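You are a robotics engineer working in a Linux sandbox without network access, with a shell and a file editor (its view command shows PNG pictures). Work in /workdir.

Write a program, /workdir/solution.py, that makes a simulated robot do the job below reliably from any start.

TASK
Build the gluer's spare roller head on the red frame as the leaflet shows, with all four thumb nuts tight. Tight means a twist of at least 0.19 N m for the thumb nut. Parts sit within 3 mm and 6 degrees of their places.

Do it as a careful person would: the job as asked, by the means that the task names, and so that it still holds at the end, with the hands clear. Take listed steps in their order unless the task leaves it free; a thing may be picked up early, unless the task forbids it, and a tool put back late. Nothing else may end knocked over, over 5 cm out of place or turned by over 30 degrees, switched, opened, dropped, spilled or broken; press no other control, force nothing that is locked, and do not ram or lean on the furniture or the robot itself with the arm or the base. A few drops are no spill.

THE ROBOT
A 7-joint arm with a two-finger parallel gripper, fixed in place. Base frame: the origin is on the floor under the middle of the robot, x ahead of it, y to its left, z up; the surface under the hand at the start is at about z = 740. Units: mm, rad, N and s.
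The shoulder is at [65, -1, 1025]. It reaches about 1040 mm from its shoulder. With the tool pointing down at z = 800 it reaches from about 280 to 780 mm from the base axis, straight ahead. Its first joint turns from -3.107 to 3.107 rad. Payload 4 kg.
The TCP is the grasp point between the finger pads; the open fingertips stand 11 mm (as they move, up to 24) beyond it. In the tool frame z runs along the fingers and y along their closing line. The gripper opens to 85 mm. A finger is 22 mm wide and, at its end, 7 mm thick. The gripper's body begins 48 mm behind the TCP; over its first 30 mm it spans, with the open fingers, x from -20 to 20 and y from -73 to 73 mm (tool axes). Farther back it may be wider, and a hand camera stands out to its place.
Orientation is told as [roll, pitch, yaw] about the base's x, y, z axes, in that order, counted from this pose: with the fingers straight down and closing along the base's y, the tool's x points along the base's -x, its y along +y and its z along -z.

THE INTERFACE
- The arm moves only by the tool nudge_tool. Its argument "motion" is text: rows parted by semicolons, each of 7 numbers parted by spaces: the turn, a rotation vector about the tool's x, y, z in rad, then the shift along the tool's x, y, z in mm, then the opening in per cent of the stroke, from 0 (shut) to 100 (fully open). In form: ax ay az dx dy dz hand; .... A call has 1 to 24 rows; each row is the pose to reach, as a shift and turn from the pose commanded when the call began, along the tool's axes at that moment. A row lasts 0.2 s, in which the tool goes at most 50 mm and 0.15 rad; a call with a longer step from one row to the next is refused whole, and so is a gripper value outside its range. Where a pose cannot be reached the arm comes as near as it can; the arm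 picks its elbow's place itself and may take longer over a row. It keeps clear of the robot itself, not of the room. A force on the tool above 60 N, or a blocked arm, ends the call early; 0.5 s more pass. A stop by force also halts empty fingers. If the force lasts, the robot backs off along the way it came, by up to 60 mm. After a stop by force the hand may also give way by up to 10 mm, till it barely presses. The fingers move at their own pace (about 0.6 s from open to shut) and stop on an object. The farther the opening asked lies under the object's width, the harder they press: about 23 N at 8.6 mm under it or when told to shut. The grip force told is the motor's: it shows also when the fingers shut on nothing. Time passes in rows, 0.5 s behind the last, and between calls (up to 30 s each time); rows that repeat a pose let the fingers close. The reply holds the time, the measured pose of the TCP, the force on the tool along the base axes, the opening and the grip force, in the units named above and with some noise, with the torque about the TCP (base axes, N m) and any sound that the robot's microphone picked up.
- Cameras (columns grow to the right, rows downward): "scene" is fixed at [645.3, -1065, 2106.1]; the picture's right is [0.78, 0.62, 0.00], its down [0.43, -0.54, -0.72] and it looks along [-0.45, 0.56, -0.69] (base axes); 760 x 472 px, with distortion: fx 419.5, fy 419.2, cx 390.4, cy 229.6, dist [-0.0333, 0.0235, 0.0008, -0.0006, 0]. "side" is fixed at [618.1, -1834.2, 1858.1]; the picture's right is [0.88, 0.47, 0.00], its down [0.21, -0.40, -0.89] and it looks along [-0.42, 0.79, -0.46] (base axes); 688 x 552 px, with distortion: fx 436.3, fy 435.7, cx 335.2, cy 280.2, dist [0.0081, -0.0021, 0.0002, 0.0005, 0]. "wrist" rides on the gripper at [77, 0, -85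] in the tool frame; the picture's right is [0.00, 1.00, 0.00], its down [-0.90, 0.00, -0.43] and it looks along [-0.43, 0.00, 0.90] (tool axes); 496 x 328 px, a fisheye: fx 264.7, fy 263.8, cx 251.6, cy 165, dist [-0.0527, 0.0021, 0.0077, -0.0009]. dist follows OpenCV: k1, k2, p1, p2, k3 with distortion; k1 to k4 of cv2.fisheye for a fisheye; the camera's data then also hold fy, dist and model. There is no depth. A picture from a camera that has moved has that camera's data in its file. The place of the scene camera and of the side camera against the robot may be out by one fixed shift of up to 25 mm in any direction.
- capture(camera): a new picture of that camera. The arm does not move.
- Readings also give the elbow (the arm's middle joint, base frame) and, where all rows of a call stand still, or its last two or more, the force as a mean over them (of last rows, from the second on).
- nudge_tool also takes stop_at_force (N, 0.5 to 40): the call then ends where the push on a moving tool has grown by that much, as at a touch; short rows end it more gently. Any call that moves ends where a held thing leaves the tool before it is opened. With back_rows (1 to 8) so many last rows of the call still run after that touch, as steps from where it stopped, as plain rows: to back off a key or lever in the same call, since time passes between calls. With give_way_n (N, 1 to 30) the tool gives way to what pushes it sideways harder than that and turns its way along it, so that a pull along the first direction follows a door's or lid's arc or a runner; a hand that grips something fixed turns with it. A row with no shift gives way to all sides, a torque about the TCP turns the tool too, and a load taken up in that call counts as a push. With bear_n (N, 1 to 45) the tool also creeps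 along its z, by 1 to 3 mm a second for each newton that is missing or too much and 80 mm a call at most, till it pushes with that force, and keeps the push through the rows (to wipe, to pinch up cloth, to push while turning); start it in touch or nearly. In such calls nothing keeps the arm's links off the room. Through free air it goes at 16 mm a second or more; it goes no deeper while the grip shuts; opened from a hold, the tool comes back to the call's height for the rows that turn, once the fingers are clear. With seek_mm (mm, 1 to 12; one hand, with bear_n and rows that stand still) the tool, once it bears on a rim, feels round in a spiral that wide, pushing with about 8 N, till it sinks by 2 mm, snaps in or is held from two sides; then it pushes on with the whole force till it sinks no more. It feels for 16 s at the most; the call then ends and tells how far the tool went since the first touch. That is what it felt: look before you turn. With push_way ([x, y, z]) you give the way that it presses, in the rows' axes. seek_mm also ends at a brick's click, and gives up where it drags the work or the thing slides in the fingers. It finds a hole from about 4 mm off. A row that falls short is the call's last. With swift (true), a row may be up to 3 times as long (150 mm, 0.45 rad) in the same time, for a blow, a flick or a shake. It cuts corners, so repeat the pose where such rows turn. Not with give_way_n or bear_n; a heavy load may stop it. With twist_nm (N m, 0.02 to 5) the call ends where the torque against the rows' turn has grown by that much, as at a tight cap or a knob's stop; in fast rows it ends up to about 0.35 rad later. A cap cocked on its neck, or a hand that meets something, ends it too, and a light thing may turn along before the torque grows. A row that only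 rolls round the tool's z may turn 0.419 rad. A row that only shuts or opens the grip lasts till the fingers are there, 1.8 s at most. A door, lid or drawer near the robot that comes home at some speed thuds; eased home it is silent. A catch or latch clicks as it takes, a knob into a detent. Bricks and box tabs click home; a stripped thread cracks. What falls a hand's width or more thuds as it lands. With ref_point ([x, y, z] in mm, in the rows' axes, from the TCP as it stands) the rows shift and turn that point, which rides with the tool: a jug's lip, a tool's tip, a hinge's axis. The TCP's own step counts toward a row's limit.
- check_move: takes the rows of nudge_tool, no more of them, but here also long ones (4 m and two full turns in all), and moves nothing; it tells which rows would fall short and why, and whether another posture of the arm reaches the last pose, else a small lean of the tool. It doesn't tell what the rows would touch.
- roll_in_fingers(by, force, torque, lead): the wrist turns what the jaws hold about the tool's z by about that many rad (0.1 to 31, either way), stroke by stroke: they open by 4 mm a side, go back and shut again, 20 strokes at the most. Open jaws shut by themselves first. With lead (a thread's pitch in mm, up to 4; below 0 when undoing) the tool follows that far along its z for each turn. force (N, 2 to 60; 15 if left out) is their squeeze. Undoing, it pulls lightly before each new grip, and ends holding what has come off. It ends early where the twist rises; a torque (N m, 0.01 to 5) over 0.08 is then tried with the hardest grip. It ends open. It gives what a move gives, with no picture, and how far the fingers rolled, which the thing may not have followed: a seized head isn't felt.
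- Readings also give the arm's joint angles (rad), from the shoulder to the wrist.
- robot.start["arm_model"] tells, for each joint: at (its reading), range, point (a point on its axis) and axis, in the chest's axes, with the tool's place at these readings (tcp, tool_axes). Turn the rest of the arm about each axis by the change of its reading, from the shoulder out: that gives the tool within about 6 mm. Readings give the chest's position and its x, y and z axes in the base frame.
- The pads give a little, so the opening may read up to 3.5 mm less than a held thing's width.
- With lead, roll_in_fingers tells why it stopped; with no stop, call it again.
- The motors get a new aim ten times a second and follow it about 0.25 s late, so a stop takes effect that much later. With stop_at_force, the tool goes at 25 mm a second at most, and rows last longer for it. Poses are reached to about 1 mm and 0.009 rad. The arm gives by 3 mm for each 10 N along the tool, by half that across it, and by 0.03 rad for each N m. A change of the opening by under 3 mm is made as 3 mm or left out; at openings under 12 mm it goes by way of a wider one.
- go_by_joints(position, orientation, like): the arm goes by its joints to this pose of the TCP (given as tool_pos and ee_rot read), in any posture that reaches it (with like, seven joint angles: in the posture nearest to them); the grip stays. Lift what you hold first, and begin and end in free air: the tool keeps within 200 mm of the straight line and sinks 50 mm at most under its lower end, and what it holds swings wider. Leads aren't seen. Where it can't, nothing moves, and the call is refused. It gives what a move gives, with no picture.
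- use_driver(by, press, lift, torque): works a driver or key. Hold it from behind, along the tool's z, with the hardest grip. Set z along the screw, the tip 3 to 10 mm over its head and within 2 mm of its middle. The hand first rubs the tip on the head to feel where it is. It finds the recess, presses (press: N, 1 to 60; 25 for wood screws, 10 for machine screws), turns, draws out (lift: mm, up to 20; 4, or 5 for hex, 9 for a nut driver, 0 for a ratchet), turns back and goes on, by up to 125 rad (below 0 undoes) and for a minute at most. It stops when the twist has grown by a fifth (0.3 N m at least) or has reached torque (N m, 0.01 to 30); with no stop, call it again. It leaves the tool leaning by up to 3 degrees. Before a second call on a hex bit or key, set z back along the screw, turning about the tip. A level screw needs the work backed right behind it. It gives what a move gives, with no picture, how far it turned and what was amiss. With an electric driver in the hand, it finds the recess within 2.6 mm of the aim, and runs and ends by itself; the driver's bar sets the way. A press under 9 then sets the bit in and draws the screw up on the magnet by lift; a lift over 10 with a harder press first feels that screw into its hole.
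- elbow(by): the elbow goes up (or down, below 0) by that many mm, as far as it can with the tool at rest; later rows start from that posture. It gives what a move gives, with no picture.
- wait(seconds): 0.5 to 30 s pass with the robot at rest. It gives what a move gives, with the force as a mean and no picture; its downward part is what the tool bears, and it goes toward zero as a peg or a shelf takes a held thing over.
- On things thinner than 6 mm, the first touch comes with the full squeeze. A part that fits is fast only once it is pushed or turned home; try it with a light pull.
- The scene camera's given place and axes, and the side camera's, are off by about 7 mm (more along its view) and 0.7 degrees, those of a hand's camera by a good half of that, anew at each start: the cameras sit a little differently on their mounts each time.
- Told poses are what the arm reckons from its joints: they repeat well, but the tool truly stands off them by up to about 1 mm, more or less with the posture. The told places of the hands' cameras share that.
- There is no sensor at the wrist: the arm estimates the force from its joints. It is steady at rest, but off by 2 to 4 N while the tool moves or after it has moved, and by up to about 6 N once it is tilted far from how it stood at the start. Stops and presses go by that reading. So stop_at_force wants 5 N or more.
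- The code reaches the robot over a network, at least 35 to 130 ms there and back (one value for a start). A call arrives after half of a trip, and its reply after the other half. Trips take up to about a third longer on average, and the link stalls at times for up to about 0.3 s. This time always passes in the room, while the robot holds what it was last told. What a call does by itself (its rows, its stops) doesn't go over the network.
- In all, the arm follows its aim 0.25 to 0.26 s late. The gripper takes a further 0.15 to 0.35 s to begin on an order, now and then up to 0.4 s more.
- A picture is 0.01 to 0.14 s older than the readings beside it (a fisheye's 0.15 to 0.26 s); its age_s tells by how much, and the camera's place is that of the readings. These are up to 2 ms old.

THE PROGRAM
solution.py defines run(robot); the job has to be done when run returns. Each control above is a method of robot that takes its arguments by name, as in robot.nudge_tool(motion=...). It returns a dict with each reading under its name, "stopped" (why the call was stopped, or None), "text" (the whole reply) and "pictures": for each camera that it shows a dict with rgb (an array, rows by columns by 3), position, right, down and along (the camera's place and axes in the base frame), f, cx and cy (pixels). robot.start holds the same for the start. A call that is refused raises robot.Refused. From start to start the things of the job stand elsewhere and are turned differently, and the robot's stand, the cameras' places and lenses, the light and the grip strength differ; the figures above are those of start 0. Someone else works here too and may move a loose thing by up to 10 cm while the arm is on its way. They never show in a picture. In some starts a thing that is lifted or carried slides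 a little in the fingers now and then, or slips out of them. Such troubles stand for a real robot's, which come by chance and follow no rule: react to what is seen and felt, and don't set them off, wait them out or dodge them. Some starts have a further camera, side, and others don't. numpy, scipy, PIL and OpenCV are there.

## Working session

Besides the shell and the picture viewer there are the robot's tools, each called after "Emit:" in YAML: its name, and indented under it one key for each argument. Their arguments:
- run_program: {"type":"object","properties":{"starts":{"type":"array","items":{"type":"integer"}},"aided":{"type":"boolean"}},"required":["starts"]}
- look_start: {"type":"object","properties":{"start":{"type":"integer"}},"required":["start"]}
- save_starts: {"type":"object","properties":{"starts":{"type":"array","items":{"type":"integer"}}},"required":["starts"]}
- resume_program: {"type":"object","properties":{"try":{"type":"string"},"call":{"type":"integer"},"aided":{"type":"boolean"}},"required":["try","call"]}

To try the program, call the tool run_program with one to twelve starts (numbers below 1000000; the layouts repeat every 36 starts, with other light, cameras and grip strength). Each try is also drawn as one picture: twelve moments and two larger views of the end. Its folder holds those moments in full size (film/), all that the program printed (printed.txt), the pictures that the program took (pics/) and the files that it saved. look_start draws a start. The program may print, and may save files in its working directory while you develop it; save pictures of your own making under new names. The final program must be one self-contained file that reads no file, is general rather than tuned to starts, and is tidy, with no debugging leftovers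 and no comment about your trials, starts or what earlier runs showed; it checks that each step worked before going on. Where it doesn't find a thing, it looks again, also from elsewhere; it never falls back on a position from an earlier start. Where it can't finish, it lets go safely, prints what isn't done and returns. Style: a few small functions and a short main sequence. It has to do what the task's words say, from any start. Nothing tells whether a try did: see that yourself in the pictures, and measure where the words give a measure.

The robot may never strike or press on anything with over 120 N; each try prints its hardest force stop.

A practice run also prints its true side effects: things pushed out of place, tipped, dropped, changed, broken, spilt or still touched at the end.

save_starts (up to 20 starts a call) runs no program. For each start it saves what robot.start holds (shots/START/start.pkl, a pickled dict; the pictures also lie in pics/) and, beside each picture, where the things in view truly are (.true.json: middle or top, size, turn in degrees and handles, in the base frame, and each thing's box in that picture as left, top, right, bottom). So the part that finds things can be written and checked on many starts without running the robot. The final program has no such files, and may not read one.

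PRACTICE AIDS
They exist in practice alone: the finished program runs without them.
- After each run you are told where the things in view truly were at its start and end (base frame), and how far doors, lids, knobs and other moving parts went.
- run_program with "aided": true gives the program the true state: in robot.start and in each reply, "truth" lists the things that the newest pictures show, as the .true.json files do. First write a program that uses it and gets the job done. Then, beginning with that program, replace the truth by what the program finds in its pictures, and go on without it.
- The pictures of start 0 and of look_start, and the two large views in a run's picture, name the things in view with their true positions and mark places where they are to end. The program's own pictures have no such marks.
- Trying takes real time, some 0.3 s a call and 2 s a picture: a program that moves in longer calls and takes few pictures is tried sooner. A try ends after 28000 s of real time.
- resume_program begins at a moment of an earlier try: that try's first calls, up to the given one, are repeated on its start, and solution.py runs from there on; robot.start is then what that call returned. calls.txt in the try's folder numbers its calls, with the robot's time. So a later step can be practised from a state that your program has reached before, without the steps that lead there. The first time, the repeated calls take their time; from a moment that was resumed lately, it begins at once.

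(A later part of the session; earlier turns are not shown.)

View /workdir/pics/a.png

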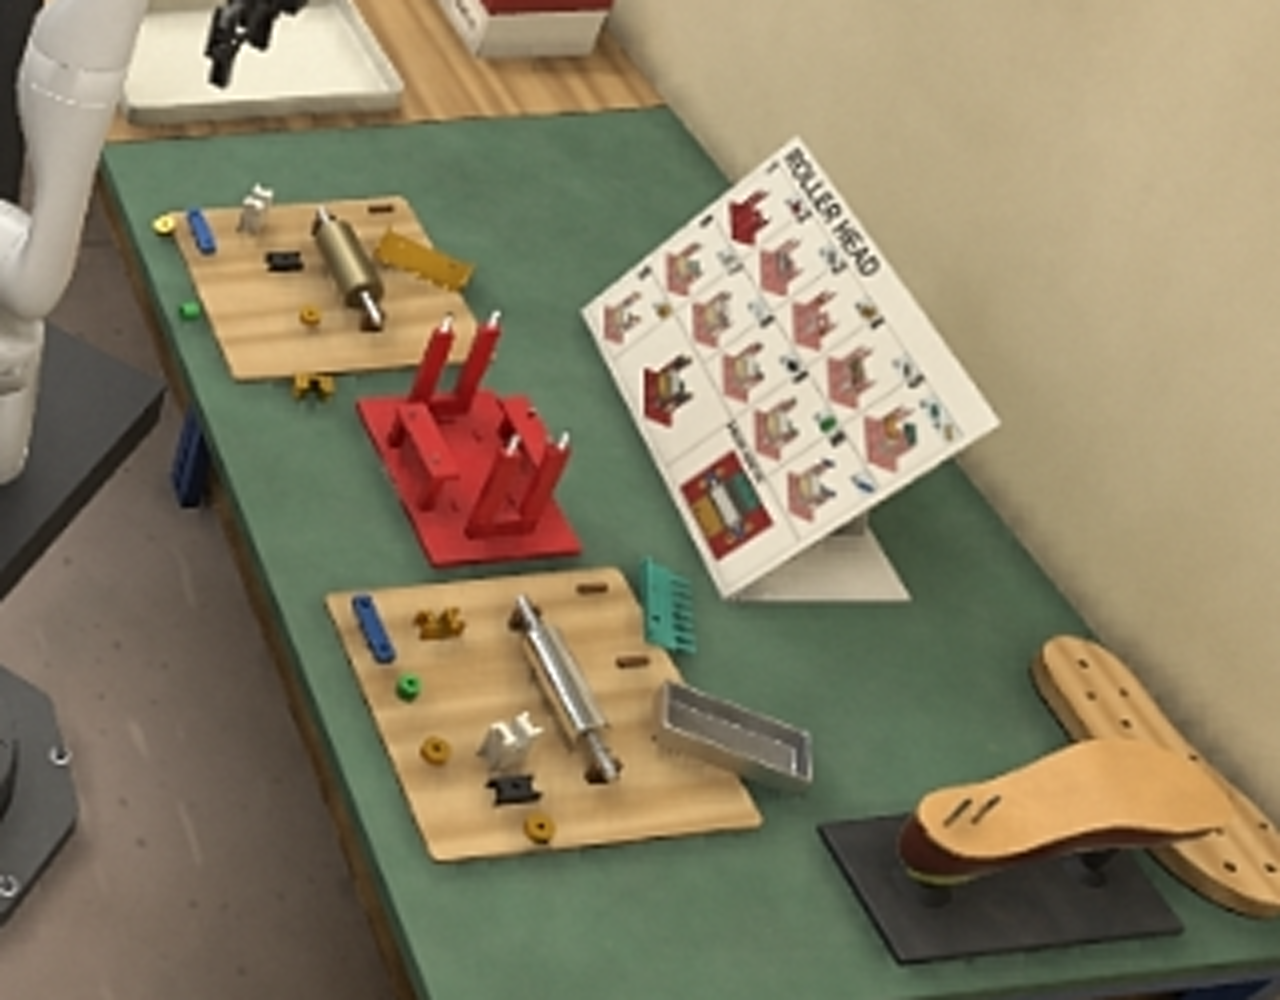

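View /workdir/pics/b.png

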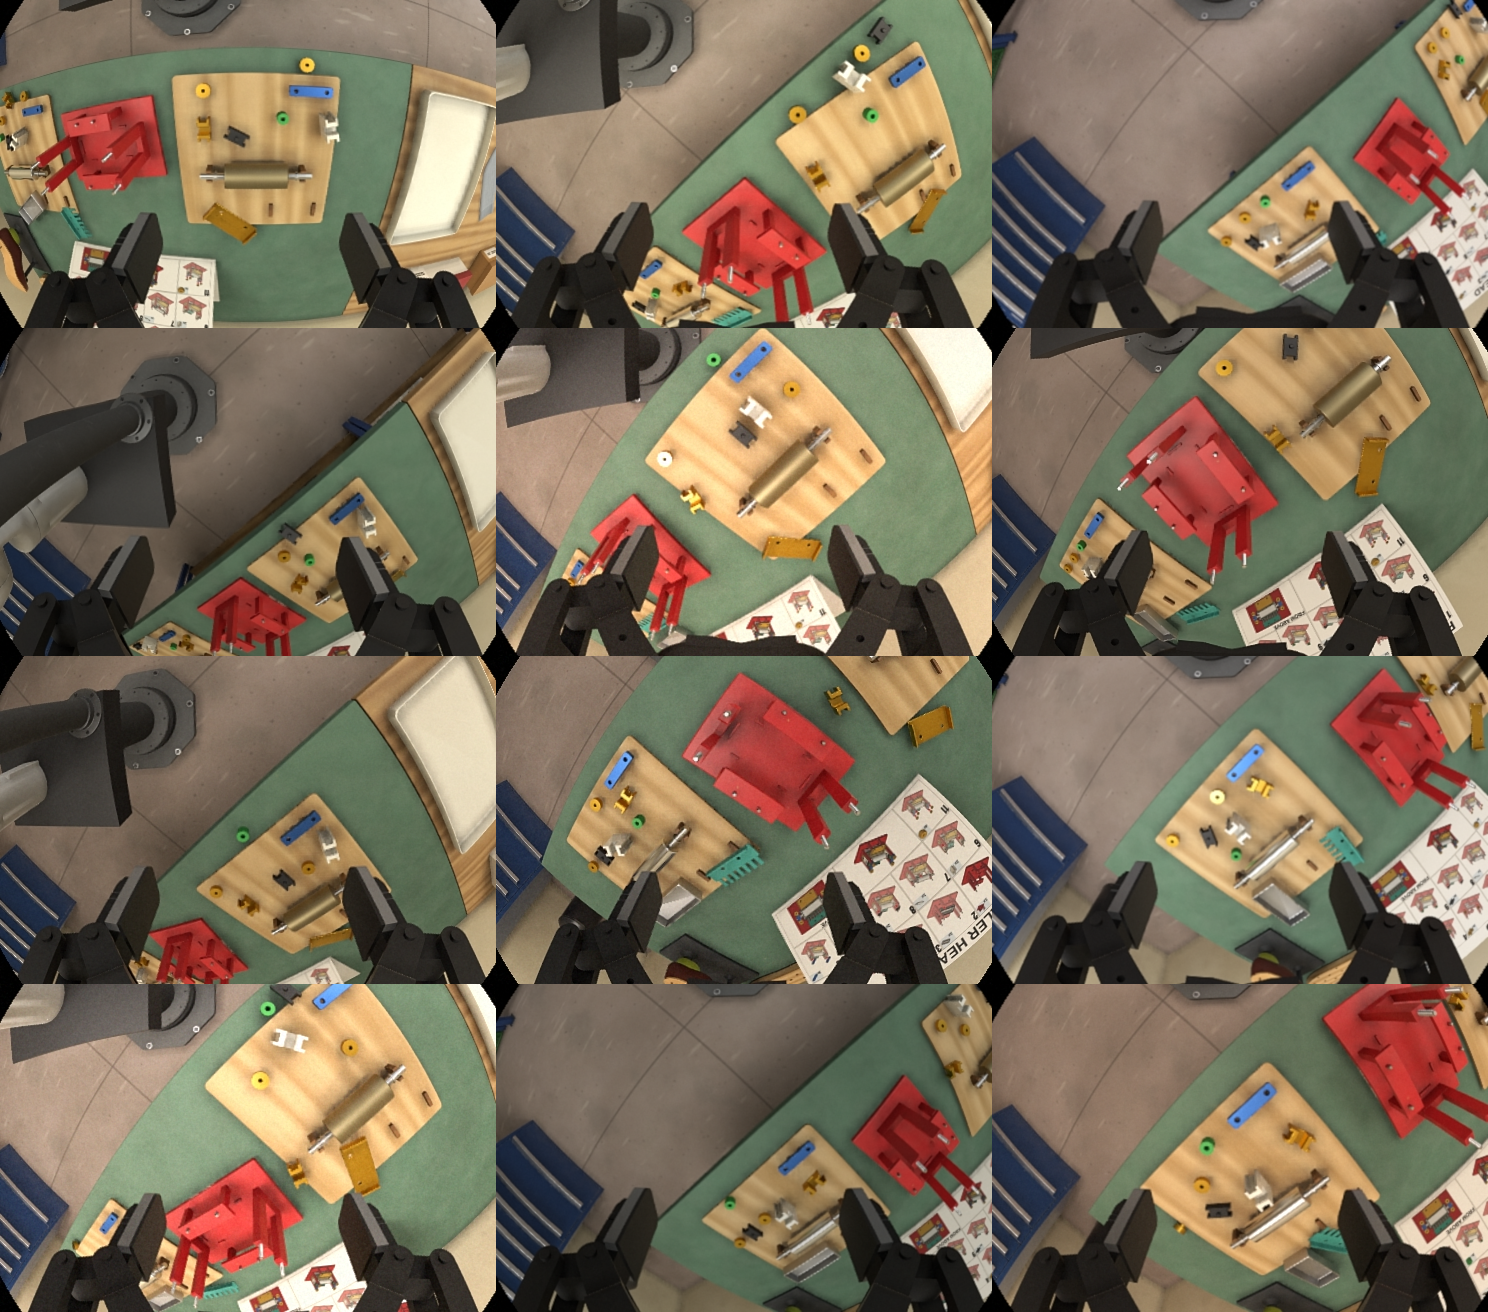

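```bash
mkdir -p /workdir/dev; cd /workdir; cat > dev/cam.py <<'E'
import numpy as np, cv2, json
def load(path):
    d=json.load(open(path.replace('.png','.json')))
    for k in ('position','right','down','along','dist'): d[k]=np.array(d[k],float)
    d['rgb']=cv2.imread(path)[:,:,::-1].copy()
    return d
def axes(p): return np.array([p['right'],p['down'],p['along']])
def project(p,P):
    P=np.asarray(P,float); c=(P-p['position'])@axes(p).T
    k=p['dist']
    if p['model']=='fisheye':
        r=np.hypot(c[...,0],c[...,1])+1e-12; t=np.arctan2(r,c[...,2]); t2=t*t
        s=t*(1+t2*(k[0]+t2*(k[1]+t2*(k[2]+t2*k[3]))))/r
        x,y=c[...,0]*s,c[...,1]*s
    else:
        a,b=c[...,0]/c[...,2],c[...,1]/c[...,2]; r2=a*a+b*b
        g=1+r2*(k[0]+r2*(k[1]+r2*k[4]))
        x=a*g+2*k[2]*a*b+k[3]*(r2+2*a*a); y=b*g+k[2]*(r2+2*b*b)+2*k[3]*a*b
    return np.stack([p['cx']+p['f']*x,p['cy']+p['fy']*y],-1)
def rays(p,uv):
    uv=np.asarray(uv,float); sh=uv.shape[:-1]
    K=np.array([[p['f'],0,p['cx']],[0,p['fy'],p['cy']],[0,0,1]])
    if p['model']=='fisheye':
        x=(uv[...,0]-p['cx'])/p['f']; y=(uv[...,1]-p['cy'])/p['fy']; rd=np.hypot(x,y)+1e-12; t=rd.copy(); k=p['dist']
        for _ in range(12):
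            t2=t*t; t=rd/(1+t2*(k[0]+t2*(k[1]+t2*(k[2]+t2*k[3]))))
        c=np.stack([np.sin(t)*x/rd,np.sin(t)*y/rd,np.cos(t)],-1)
    else:
        n=cv2.undistortPoints(uv.reshape(-1,1,2),K,p['dist']).reshape(*sh,2)
        c=np.concatenate([n,np.ones((*sh,1))],-1); c/=np.linalg.norm(c,axis=-1,keepdims=True)
    return c@axes(p)
def on_z(p,uv,z):
    d=rays(p,uv); return p['position']+d*((z-p['position'][2])/d[...,2])[...,None]
def tri(obs):
    A=np.zeros((3,3));b=np.zeros(3)
    for p,uv in obs:
        d=rays(p,uv); M=np.eye(3)-np.outer(d,d); A+=M; b+=M@p['position']
    return np.linalg.solve(A,b)
E
python3 - <<'E'
import sys; sys.path.insert(0,'dev')
from cam import *
p=load('shots/0/pics/000_scene.png')
f=lambda x,y:(440+x/4-0.4,150+y/4-0.4)
BL=on_z(p,f(580,312),745);BR=on_z(p,f(724,600),745)
print(BL,BR)
n=(BR-BL)/np.linalg.norm(BR-BL)
for uv,B in ((f(797,135),BL),(f(1000,422),BR)):
    d=rays(p,uv); t=((B-p['position'])@n)/(d@n); print(p['position']+t*d)
E
```

```text
[472.6507655  627.32450747 745.        ] [738.87883163 302.40200486 745.        ]
[ 591.16282376  724.42838864 1007.50157119]
[ 855.86659623  398.25694282 1006.64321026]
```

```bash
cd /workdir; cat > dev/base.py <<'E'
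import numpy as np, cv2, pickle
from scipy.spatial.transform import Rotation as Rot
R0=np.diag([-1.,1.,-1.])
def rot(rpy): return Rot.from_euler('xyz',rpy).as_matrix()@R0
def down(yaw,tilt=0.): return Rot.from_euler('z',yaw).as_matrix()@Rot.from_euler('y',-tilt).as_matrix()@R0
class Arm:
    def __init__(s,robot):
        s.r=robot; s.last=robot.start; s.sync(); s.hand=100.
    def sync(s):
        s.p=np.array(s.last['tool_pos'],float); s.R=rot(s.last['ee_rot'])
    def move(s,p=None,R=None,hand=None,step=45,turn=0.14,hold=0,**kw):
        p=s.p if p is None else np.array(p,float); R=s.R if R is None else R
        if hand is not None: s.hand=hand
        while True:
            d=s.R.T@(p-s.p); w=Rot.from_matrix(s.R.T@R).as_rotvec()
            n=max(1,int(np.ceil(max(np.linalg.norm(d)/step,np.linalg.norm(w)/turn))))
            m=min(n,24-hold)
            rows=[np.r_[w*i/n,d*i/n,s.hand] for i in range(1,m+1)]
            if m==n: rows+=[rows[-1]]*hold
            s.last=s.r.nudge_tool(motion='; '.join(' '.join('%.4f'%v for v in r) for r in rows),**kw)
            if s.last['stopped']:
                print('STOP',s.last['text']); s.sync(); return s.last
            s.p=s.p+s.R@d*m/n; s.R=s.R@Rot.from_rotvec(w*m/n).as_matrix()
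            if m==n: return s.last
    def cam_to(s,c,R): return s.move(np.array(c)-R@[77,0,-85],R)
    def snap(s):
        s.last=s.r.capture(camera='wrist'); return s.last['pictures']['wrist']
E
cat dev/base.py > solution.py; cat >> solution.py <<'E'
def run(robot):
    a=Arm(robot)
    BL=np.array([472.6,627.3,745]);BR=np.array([738.9,302.4,745]);TL=np.array([591.2,724.4,1007.5])
    yaw=np.radians(39.3)
    r=a.move([400,350,1100],down(yaw)); print(r['text'], list(r['pictures']))
    def look(u,v,dist,tilt):
        P=BL+(BR-BL)*u+(TL-BL)*v
        R=down(yaw,np.radians(tilt)); al=R@[-0.431,0,0.902]
        r=a.cam_to(P-al*dist,R); print(u,v,r['tool_pos'],a.p.round(1),r['ee_rot'],r['joint angles'])
        a.snap()
    look(.5,.65,300,20)
    for u in (.1,.3,.5,.7,.9): look(u,.78,150,30)
    for u in (.9,.7,.5,.3,.1): look(u,.5,155,15)
    for u in (.1,.3,.5,.75): look(u,.25,185,0)
    a.move([500,380,1050],down(yaw))
    a.move([480,292,1000],down(yaw)); a.snap()
    r=robot.capture(camera='scene'); print(r['text'])
E
```

```text
(no output)
```

Emit:
run_program:
  starts: [0]

```text
start 0: the program ran to its end; ended at 31 s after 35 calls; force stops 0; side effects: none; picture: runs/003_start0/film.png
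truly, at the start (base frame, mm): roller frame middle [480.0, 292.0, 823.0], turned -45.0 degrees; glue trough middle [804.0, 126.0, 762.0], turned -164.0 degrees; short bearing block middle [297.0, 305.0, 750.0], turned 117.0 degrees; tall bearing block middle [112.0, 513.0, 773.0], turned -177.0 degrees; keeper block middle [176.0, 470.0, 759.0], turned -48.0 degrees; green buffer middle [127.0, 328.0, 749.0], turned -37.0 degrees; bridge bar middle [74.0, 449.0, 763.0], turned 45.0 degrees; short bearing block middle [540.0, 80.0, 760.0], turned -45.0 degrees; tall bearing block middle [644.0, -16.0, 773.0], turned -30.0 degrees; keeper block middle [667.0, -47.0, 759.0], turned -45.0 degrees; green buffer middle [547.0, -6.0, 758.0], turned 145.0 degrees; bridge bar middle [491.0, 32.0, 763.0], turned 45.0 degrees; ribbed glue roller middle [245.0, 493.0, 775.0], turned -45.0 degrees; chrome roller middle [663.0, 76.0, 775.0], turned -45.0 degrees; brass feed plate middle [308.0, 574.0, 764.0], turned -174.0 degrees; stripper comb middle [710.0, 253.0, 753.0], turned 110.0 degrees
truly, at the end (base frame, mm): roller frame middle [480.0, 292.0, 823.0], turned -45.0 degrees; glue trough middle [804.0, 126.0, 762.0], turned -164.0 degrees; short bearing block middle [297.0, 305.0, 750.0], turned 117.0 degrees; tall bearing block middle [112.0, 513.0, 773.0], turned -177.0 degrees; keeper block middle [176.0, 470.0, 759.0], turned -48.0 degrees; bridge bar middle [74.0, 449.0, 763.0], turned 45.0 degrees; short bearing block middle [540.0, 80.0, 760.0], turned -45.0 degrees; tall bearing block middle [644.0, -16.0, 773.0], turned -30.0 degrees; keeper block middle [667.0, -47.0, 759.0], turned -45.0 degrees; green buffer middle [547.0, -6.0, 758.0], turned 145.0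 degrees; bridge bar middle [491.0, 32.0, 763.0], turned 45.0 degrees; ribbed glue roller middle [245.0, 493.0, 775.0], turned -45.0 degrees; chrome roller middle [663.0, 76.0, 775.0], turned -45.0 degrees; brass feed plate middle [308.0, 574.0, 764.0], turned -174.0 degrees; stripper comb middle [710.0, 253.0, 753.0], turned 110.0 degrees; thumb nut middle [244.0, 401.0, 756.0], turned 26.0 degrees
time: 2.2
tool_pos: [400.8, 349.2, 1099.9]
ee_rot: [0.004, 0.005, 0.686]
wrist_force: [-0.6, 0.0, 0.5]
ft_torque: [-0.1, -0.02, 0.08]
gripper_width: 85.1
gripper_force: 0.1
joint angles: [0.801, 0.429, 0.014, 1.134, -0.01, 1.583, 3.04]
elbow: [185.9, 122.1, 1406.9]
joints allow a turn about the tool's z of: [6.283, 0.0]
chest position: [-0.1, -0.0, 1024.9]
chest axes: [[1.0, -0.0001, 0.0], [0.0001, 1.0, 0.0], [0.0, 0.0, 1.0]] []
0.5 0.65 [596.0, 456.0, 1071.7] [ 595.7  456.6 1072.1] [0.0, -0.347, 0.689] [0.644, 0.754, -0.176, 0.728, 0.147, 1.319, 3.067]
0.1 0.78 [580.9, 660.7, 999.9] [580.6 661.4 999.5] [0.0, -0.524, 0.682] [0.942, 1.171, -0.108, 0.148, 0.243, 1.319, 2.864]
0.3 0.78 [634.1, 595.1, 999.7] [633.8 596.4 999.5] [0.002, -0.523, 0.681] [0.799, 1.035, -0.147, 0.456, 0.223, 1.141, 2.943]
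0.5 0.78 [687.7, 530.9, 999.9] [687.1 531.4 999.5] [0.002, -0.522, 0.682] [0.66, 1.007, -0.19, 0.52, 0.199, 1.101, 3.061]
0.7 0.78 [739.5, 466.9, 999.3] [740.3 466.5 999.5] [0.0, -0.524, 0.684] [0.436, 1.084, -0.764, 0.48, 0.707, 1.171, 3.056]
0.9 0.78 [774.8, 420.8, 999.0] [793.6 401.5 999.5] [0.001, -0.53, 0.677] [0.326, 1.272, -1.745, 0.429, 1.649, 1.384, 3.047]
0.9 0.5 [771.7, 417.5, 989.9] [768.2 380.7 931.8] [0.002, -0.505, 0.677] [0.332, 1.279, -1.737, 0.417, 1.642, 1.401, 3.056]
0.7 0.5 [719.7, 481.8, 990.0] [715.  445.7 931.8] [-0.002, -0.504, 0.675] [0.403, 1.264, -1.672, 0.525, 1.637, 1.398, 2.871]
0.5 0.5 [665.7, 547.3, 989.8] [661.7 510.7 931.8] [-0.002, -0.504, 0.675] [0.531, 1.265, -1.676, 0.525, 1.7, 1.421, 2.751]
0.3 0.5 [612.2, 613.9, 990.2] [608.4 575.6 931.8] [-0.004, -0.503, 0.681] [0.712, 1.255, -1.606, 0.396, 1.693, 1.421, 2.71]
0.1 0.5 [558.5, 677.2, 988.8] [555.2 640.6 931.8] [-0.002, -0.506, 0.681] [0.998, 1.264, -1.538, 0.019, 1.696, 1.398, 2.815]
0.1 0.25 [558.7, 677.1, 988.8] [526.8 617.4 892.5] [0.0, -0.506, 0.681] [0.998, 1.264, -1.539, 0.019, 1.696, 1.398, 2.815]
0.3 0.25 [611.3, 612.6, 989.7] [580.  552.4 892.5] [0.0, -0.506, 0.682] [0.693, 1.244, -1.55, 0.431, 1.632, 1.401, 2.691]
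0.5 0.25 [664.9, 546.5, 989.3] [633.3 487.4 892.5] [0.0, -0.505, 0.681] [0.518, 1.25, -1.609, 0.545, 1.63, 1.398, 2.744]
0.75 0.25 [730.9, 464.7, 988.5] [699.9 406.2 892.5] [0.0, -0.505, 0.681] [0.367, 1.262, -1.651, 0.534, 1.599, 1.386, 2.901]
taken
```

```bash
cd /workdir; ls runs/003_start0 runs/003_start0/pics | head -70; cat runs/003_start0/calls.txt | cut -c1-200 | head -20; python3 - <<'E'
import cv2,glob,numpy as np
fs=sorted(glob.glob('runs/003_start0/pics/*wrist.png'))
ims=[cv2.rotate(cv2.imread(f),cv2.ROTATE_180) for f in fs]
print(fs)
ims=ims[-16:]
cv2.imwrite('pics/a.png',np.vstack([np.hstack(ims[i*4:i*4+4]) for i in range(4)]))
E
```

```text
runs/003_start0:
calls.txt
film
film.png
pics
printed.txt
solution.py

runs/003_start0/pics:
000_scene.json
000_scene.png
000_side.json
000_side.png
000_wrist.json
000_wrist.png
003_wrist.json
003_wrist.png
006_wrist.json
006_wrist.png
008_wrist.json
008_wrist.png
010_wrist.json
010_wrist.png
012_wrist.json
012_wrist.png
015_wrist.json
015_wrist.png
017_wrist.json
017_wrist.png
019_wrist.json
019_wrist.png
021_wrist.json
021_wrist.png
023_wrist.json
023_wrist.png
026_wrist.json
026_wrist.png
028_wrist.json
028_wrist.png
030_wrist.json
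030_wrist.png
032_wrist.json
032_wrist.png
035_wrist.json
035_wrist.png
038_wrist.json
038_wrist.png
039_scene.json
039_scene.png
1 2.2 s nudge_tool
2 3.8 s nudge_tool
3 3.9 s capture
4 6.0 s nudge_tool
5 6.2 s capture
6 7.4 s nudge_tool
7 7.5 s capture
8 8.7 s nudge_tool
9 8.8 s capture
10 10.8 s nudge_tool
11 10.9 s capture
12 14.8 s nudge_tool
13 14.9 s capture
14 15.7 s nudge_tool
15 15.9 s capture
16 16.9 s nudge_tool
17 17.0 s capture
18 18.0 s nudge_tool
19 18.2 s capture
20 19.3 s nudge_tool
['runs/003_start0/pics/000_wrist.png', 'runs/003_start0/pics/003_wrist.png', 'runs/003_start0/pics/006_wrist.png', 'runs/003_start0/pics/008_wrist.png', 'runs/003_start0/pics/010_wrist.png', 'runs/003_start0/pics/012_wrist.png', 'runs/003_start0/pics/015_wrist.png', 'runs/003_start0/pics/017_wrist.png', 'runs/003_start0/pics/019_wrist.png', 'runs/003_start0/pics/021_wrist.png', 'runs/003_start0/pics/023_wrist.png', 'runs/003_start0/pics/026_wrist.png', 'runs/003_start0/pics/028_wrist.png', 'runs/003_start0/pics/030_wrist.png', 'runs/003_start0/pics/032_wrist.png', 'runs/003_start0/pics/035_wrist.png', 'runs/003_start0/pics/038_wrist.png']
```

View /workdir/pics/a.png

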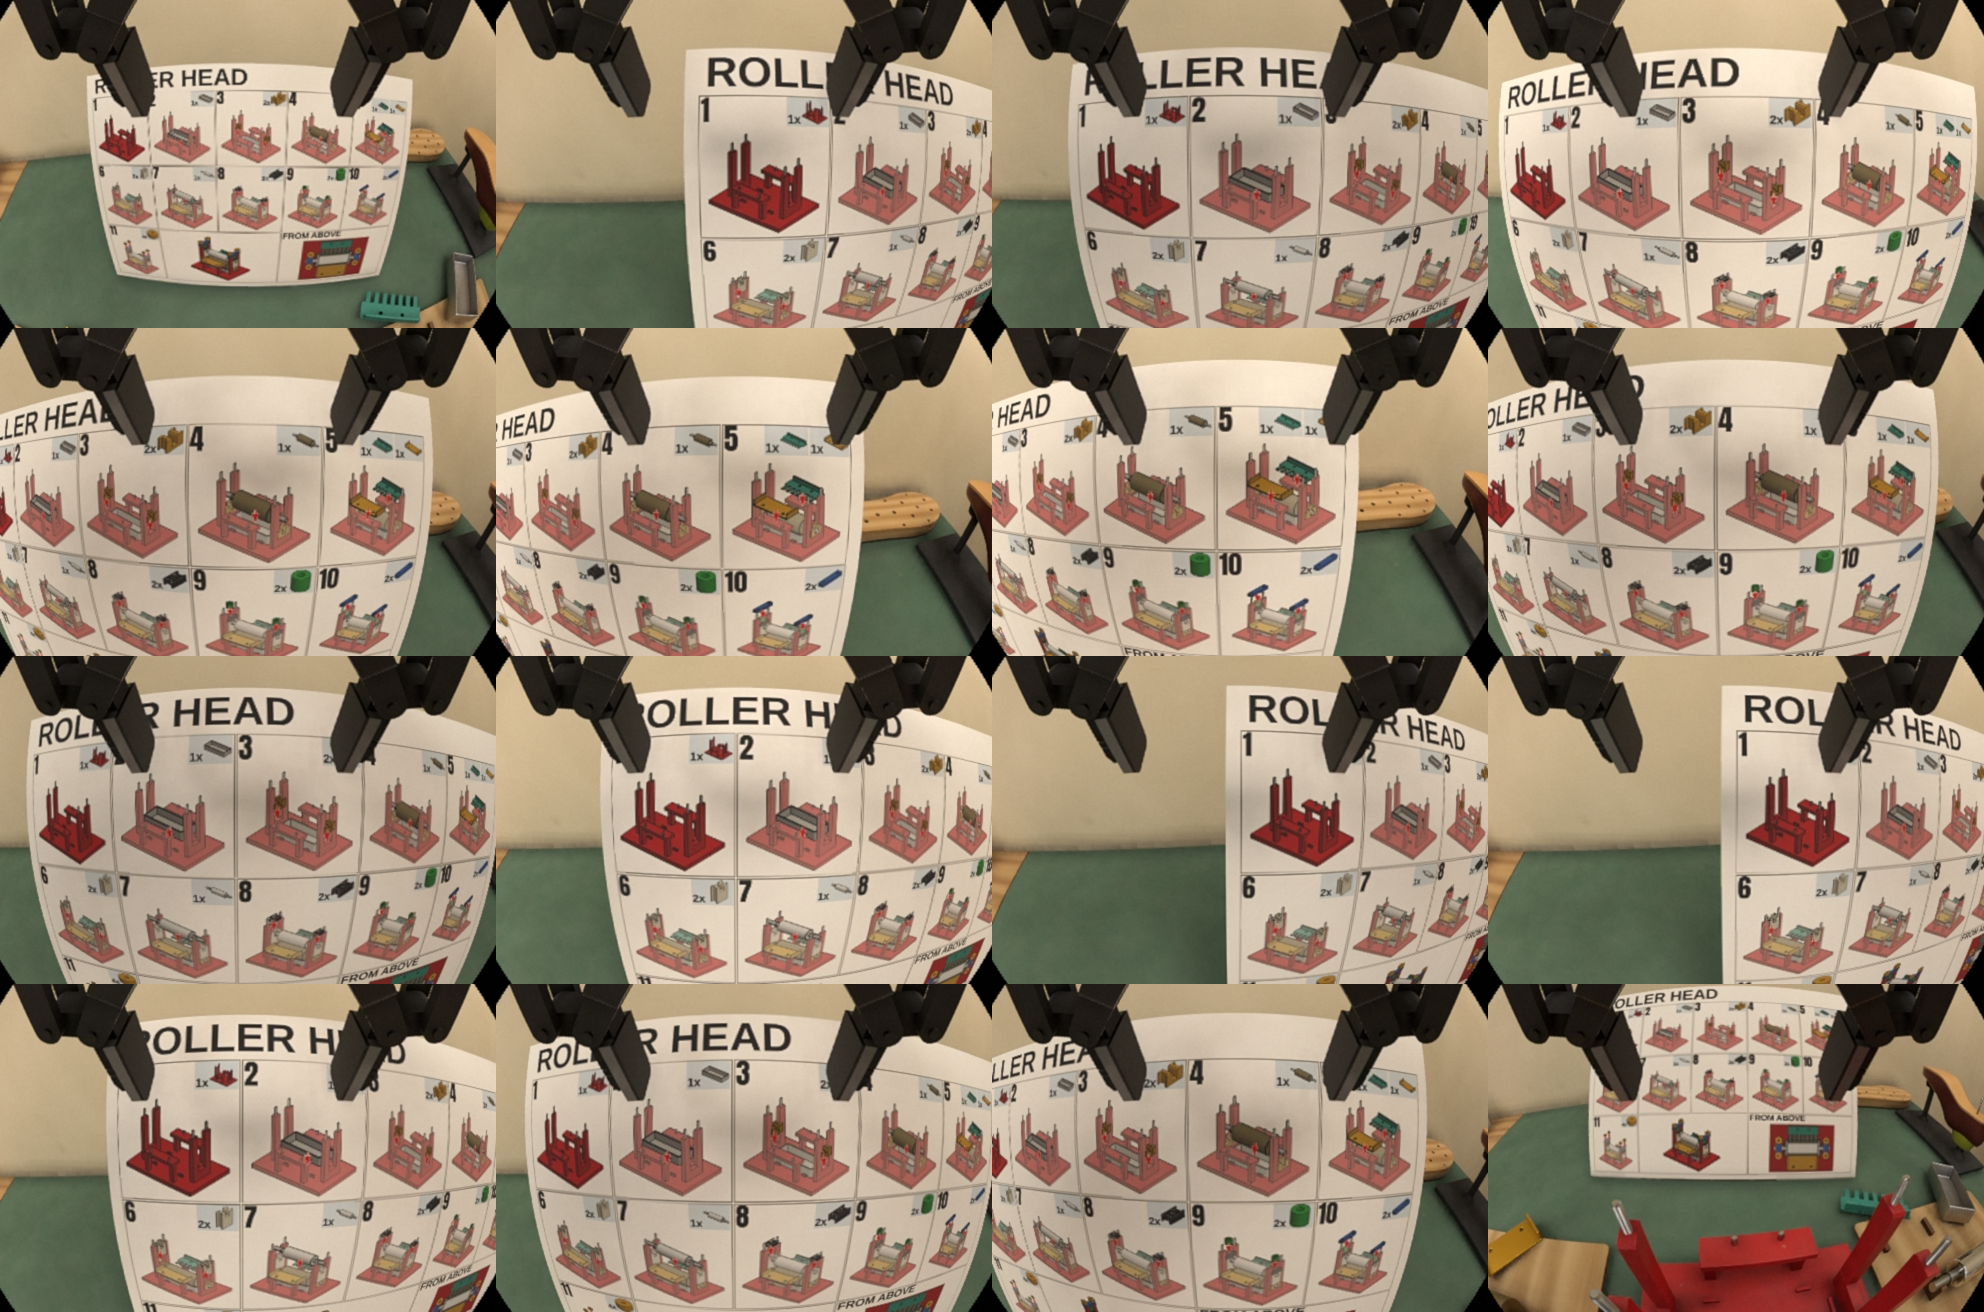

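```bash
cd /workdir; cat > dev/leaf.py <<'E'
import sys,glob; sys.path.insert(0,'dev')
from cam import *
fs=sorted(glob.glob('runs/003_start0/pics/*wrist.png'))[1:]
ps=[load(f) for f in fs]
BL=np.array([472.6,627.3,745]);BR=np.array([738.9,302.4,745]);TL=np.array([591.2,724.4,1007.5])
def rect(p,u0,u1,v0,v1,s=6):
    W=int((u1-u0)*420*s);H=int((v1-v0)*303*s)
    u,v=np.meshgrid(np.linspace(u0,u1,W),np.linspace(v1,v0,H))
    P=BL+u[...,None]*(BR-BL)+v[...,None]*(TL-BL)
    m=project(p,P).astype(np.float32)
    return cv2.remap(p['rgb'][:,:,::-1],m[...,0],m[...,1],cv2.INTER_CUBIC)
row=[rect(ps[i],u-.11,u+.11,.56,.9) for i,u in ((10,.11),(9,.3),(8,.5),(7,.7),(6,.89))]
row2=[rect(ps[i],u-.11,u+.11,.27,.61) for i,u in ((10,.11),(9,.3),(8,.5),(7,.7),(6,.89))]
h=min(r.shape[0] for r in row+row2);w=min(r.shape[1] for r in row+row2)
al=[r[:h,:w] for r in row+row2]
cv2.imwrite('pics/a.png',np.vstack([np.hstack(al[0:3]),np.hstack(al[3:6])]))
cv2.imwrite('pics/b.png',np.vstack([np.hstack(al[6:9]),np.hstack([al[9],cv2.resize(rect(ps[15],0,1,0,.33,3),(2*w,h))])]))
E
python3 dev/leaf.py
```

```text
(no output)
```

View /workdir/pics/a.png

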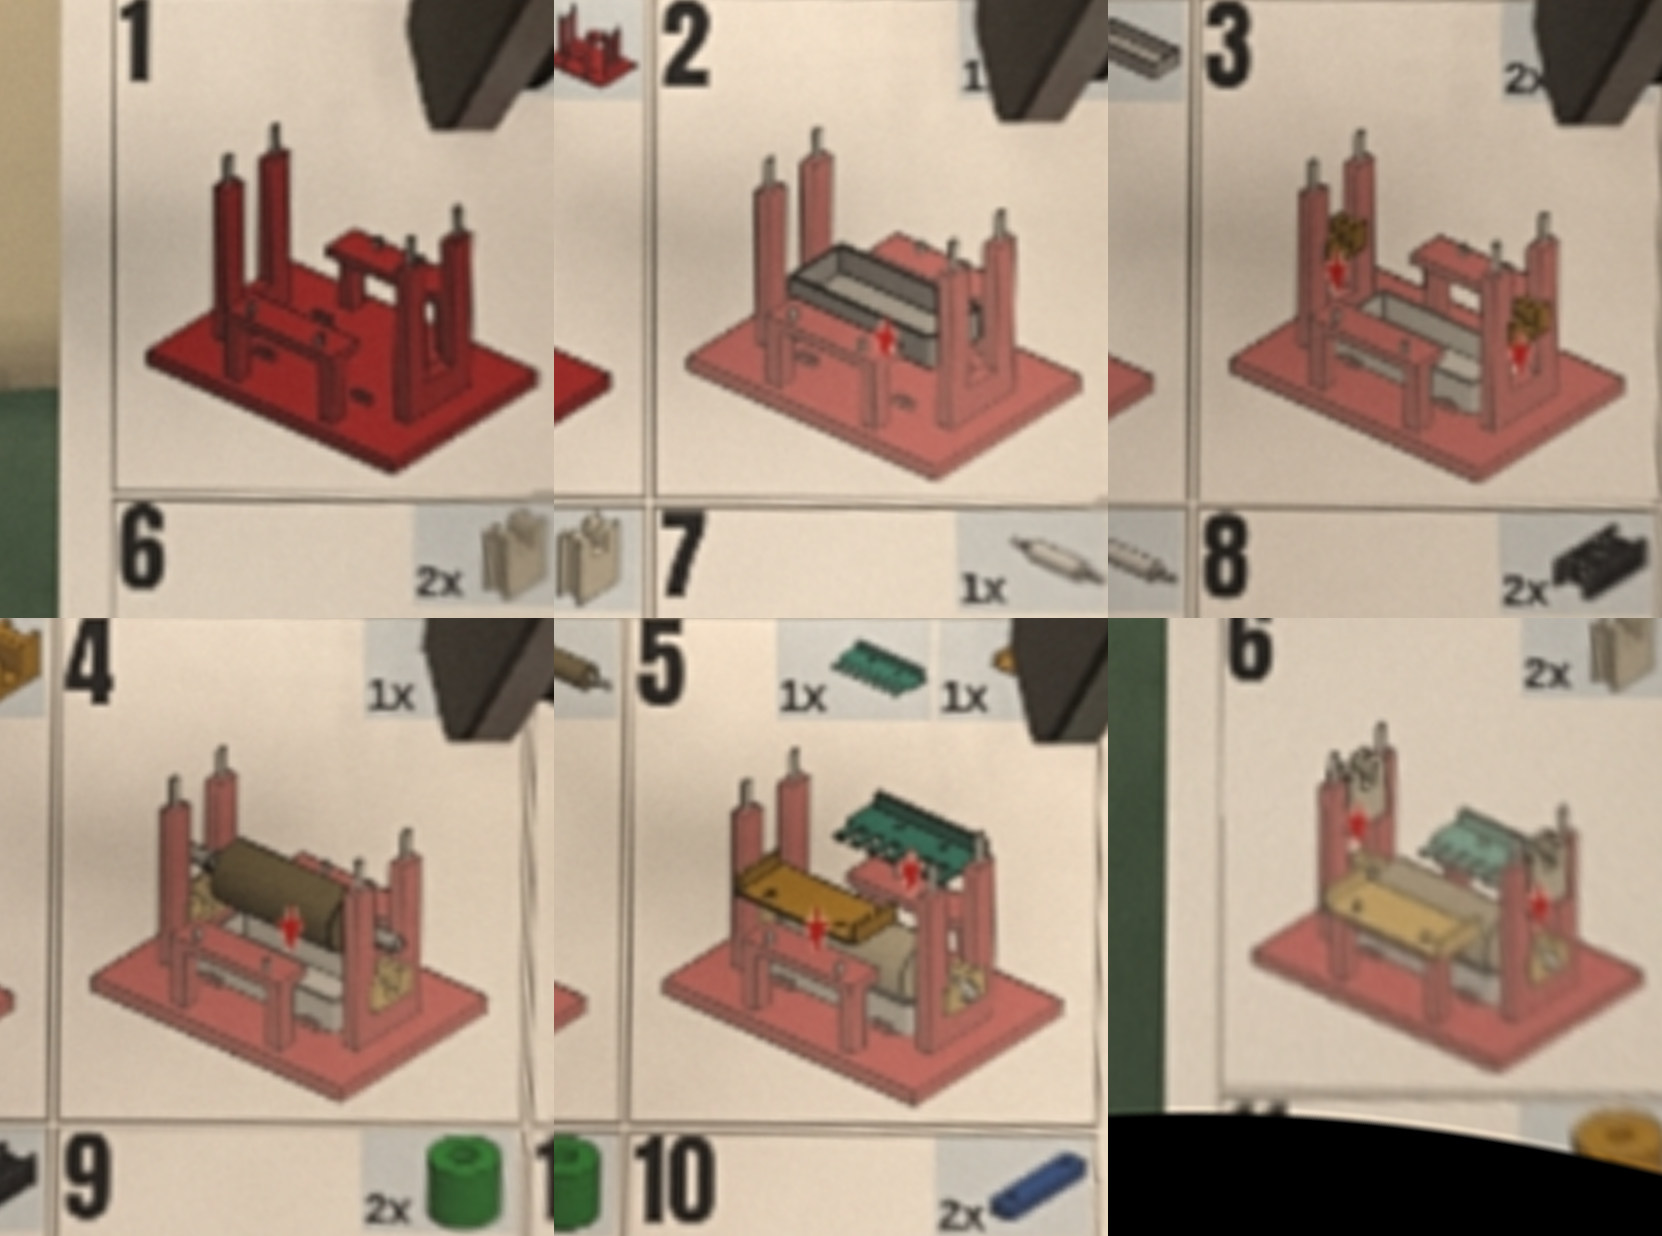

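View /workdir/pics/b.png

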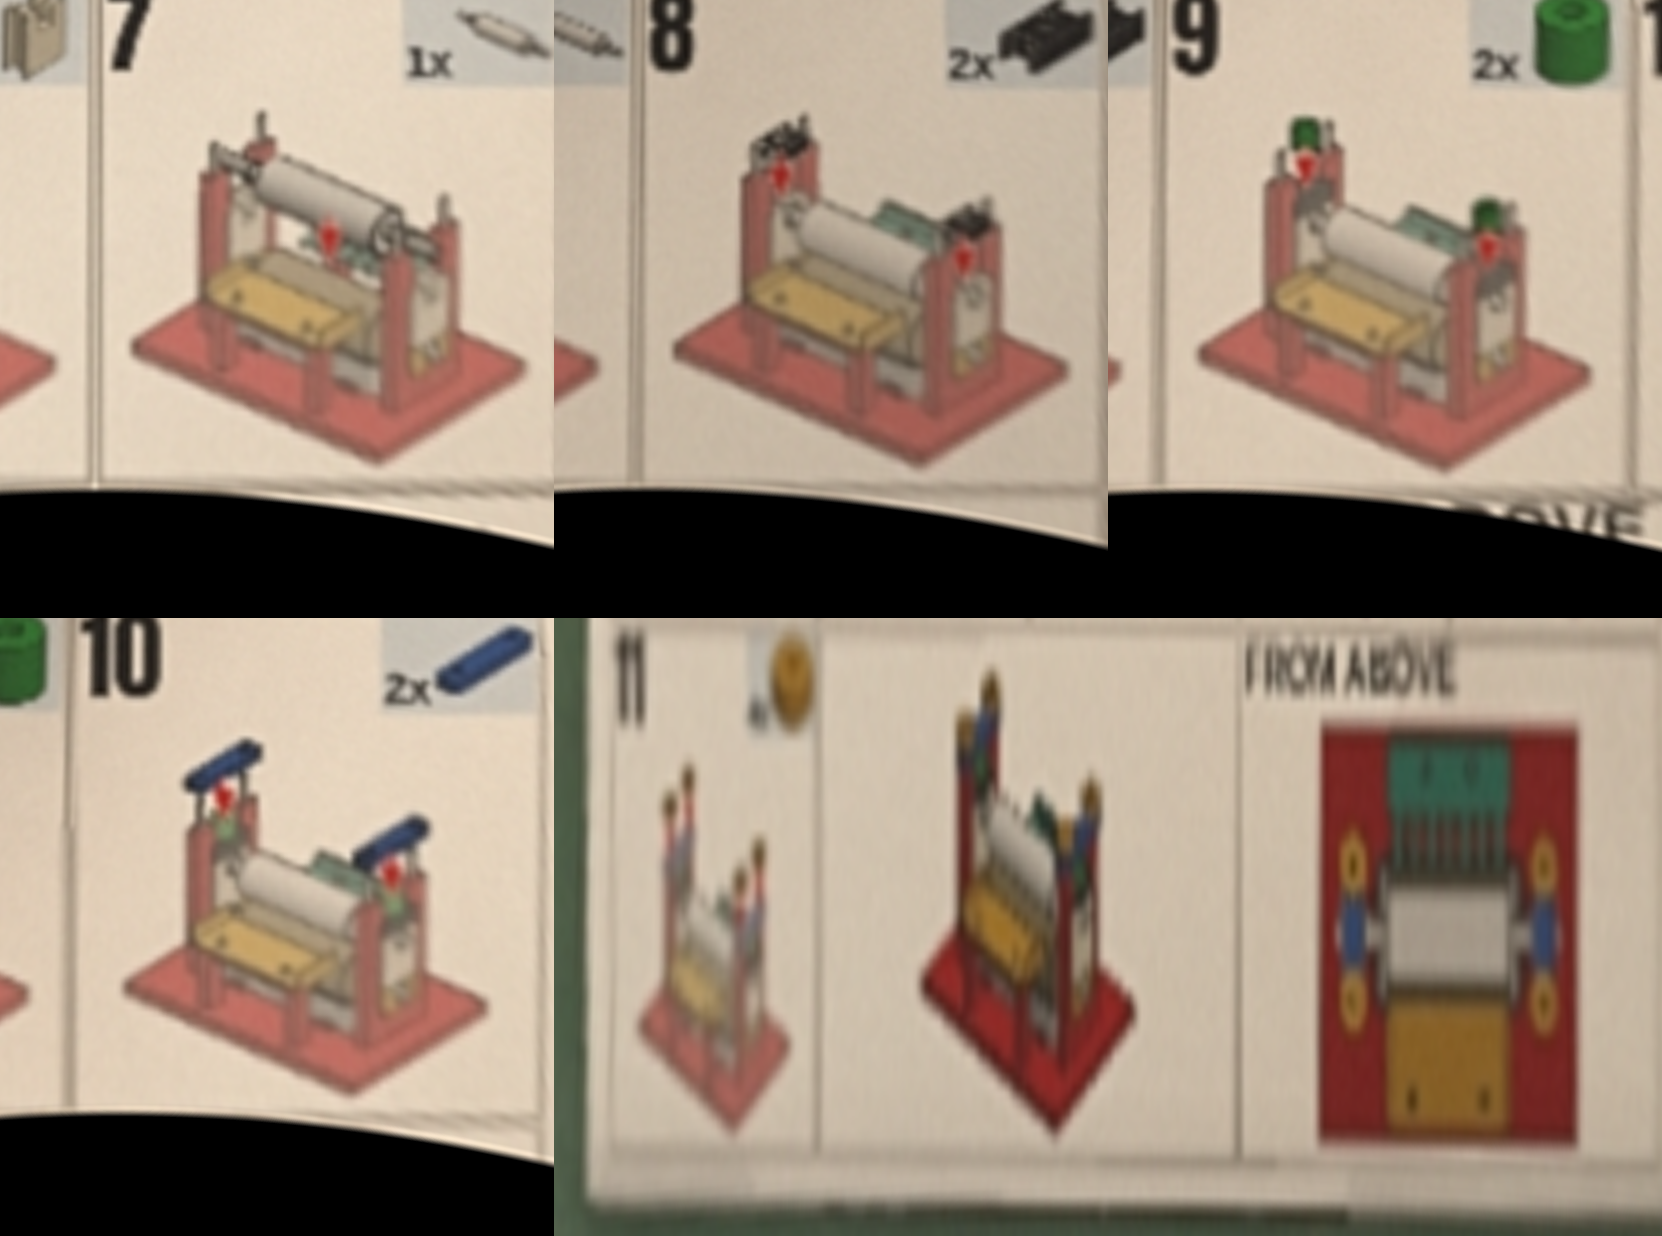

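```bash
cd /workdir; python3 - <<'E'
import json,pickle,numpy as np,collections
D=collections.defaultdict(list)
for s in range(20):
    st=pickle.load(open(f'shots/{s}/start.pkl','rb'))
    T={}
    for c in st['pictures']:
        for t in json.load(open(f'shots/{s}/pics/000_{c}.true.json'))['things']:
            T[(t['name'],tuple(t['centre']))]=t
    for t in T.values():
        D[t['name']].append((s,int(t['tilt']),int(t['foot_top_z'][0]),int(np.hypot(*t['centre'][:2])),int(np.degrees(np.arctan2(t['centre'][1],t['centre'][0])))))
for k,v in D.items():
    print(k,'r',min(x[3] for x in v),max(x[3] for x in v),'az',min(x[4] for x in v),max(x[4] for x in v)); print('   ',[x[:3] for x in v if x[1]>0 or k in ('bridge bar',)], collections.Counter(x[2] for x in v))
import cv2
ims=[]
for s in range(20):
    import sys; sys.path.insert(0,'dev')
    from cam import *
    p=load(f'shots/{s}/pics/000_scene.png')
    T=json.load(open(f'shots/{s}/pics/000_scene.true.json'))['things']
    C=np.array([t['centre'] for t in T]); uv=project(p,C); c=(uv.min(0)+uv.max(0))/2
    ims.append(cv2.resize(cv2.getRectSubPix(p['rgb'][:,:,::-1].copy(),(230,200),tuple(c)),None,fx=1.7,fy=1.7,interpolation=cv2.INTER_CUBIC))
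cv2.imwrite('pics/a.png',np.vstack([np.hstack(ims[i*5:i*5+5]) for i in range(4)]))
E
```

```text
roller frame r 463 726 az -2 47
    [] Counter({740: 20})
glue trough r 737 921 az -29 23
    [(0, 7, 740), (1, 7, 740), (3, 7, 740), (13, 4, 740), (14, 9, 740), (17, 4, 740)] Counter({749: 12, 740: 8})
short bearing block r 425 724 az -44 63
    [(0, 90, 740), (2, 17, 740), (15, 19, 740), (17, 18, 740), (19, 90, 740)] Counter({749: 33, 740: 7})
tall bearing block r 459 753 az -34 82
    [(3, 15, 740)] Counter({749: 39, 740: 1})
keeper block r 424 783 az -39 86
    [(5, 22, 740), (11, 15, 740), (16, 29, 740), (18, 18, 740)] Counter({749: 35, 740: 5})
green buffer r 351 740 az -43 82
    [(0, 90, 736)] Counter({749: 32, 740: 7, 736: 1})
bridge bar r 428 688 az -31 86
    [(0, 0, 758), (0, 0, 758), (1, 0, 758), (1, 0, 758), (2, 0, 758), (2, 0, 758), (3, 0, 758), (3, 0, 758), (4, 0, 758), (4, 0, 758), (5, 0, 758), (5, 0, 758), (6, 0, 758), (6, 0, 758), (7, 0, 758), (7, 0, 758), (8, 0, 758), (8, 0, 758), (9, 0, 758), (9, 0, 758), (10, 0, 758), (10, 0, 758), (11, 0, 758), (11, 0, 758), (12, 0, 758), (12, 0, 758), (13, 0, 758), (13, 0, 758), (14, 0, 758), (14, 0, 758), (15, 0, 758), (15, 0, 758), (16, 0, 758), (16, 0, 758), (17, 0, 758), (17, 0, 758), (18, 0, 758), (18, 0, 758), (19, 0, 758), (19, 0, 758)] Counter({758: 40})
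ribbed glue roller r 536 755 az 27 72
    [(0, 11, 747), (1, 11, 747), (2, 11, 747), (3, 11, 747), (4, 11, 747), (5, 11, 747), (6, 11, 747), (7, 11, 747), (8, 11, 747), (9, 11, 747), (10, 11, 747), (11, 11, 747), (12, 11, 747), (13, 11, 747), (14, 11, 747), (15, 11, 747), (16, 11, 747), (17, 11, 747), (18, 11, 747), (19, 11, 747)] Counter({747: 20})
chrome roller r 609 809 az -31 23
    [(0, 11, 754), (1, 11, 754), (2, 11, 754), (3, 11, 754), (4, 11, 754), (5, 11, 754), (6, 11, 754), (7, 11, 754), (8, 11, 754), (9, 11, 754), (10, 11, 754), (11, 11, 754), (12, 11, 754), (13, 11, 754), (14, 11, 754), (15, 11, 754), (16, 11, 754), (17, 11, 754), (18, 11, 754), (19, 11, 754)] Counter({754: 20})
brass feed plate r 651 934 az 18 70
    [(0, 8, 749), (1, 8, 740), (3, 8, 740), (5, 19, 744), (6, 8, 740), (7, 8, 740), (8, 7, 740), (9, 7, 740), (12, 15, 740), (14, 7, 740), (16, 14, 740), (17, 13, 740), (19, 5, 740)] Counter({740: 13, 749: 6, 744: 1})
stripper comb r 709 917 az -15 30
    [(0, 7, 740), (1, 15, 740), (2, 6, 740), (4, 13, 740), (5, 6, 740), (7, 11, 740), (9, 6, 749), (10, 12, 748), (11, 5, 739), (12, 16, 740), (13, 13, 740), (14, 6, 749), (15, 22, 749), (17, 8, 740), (18, 11, 740)] Counter({740: 12, 758: 3, 749: 3, 748: 1, 739: 1})
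```

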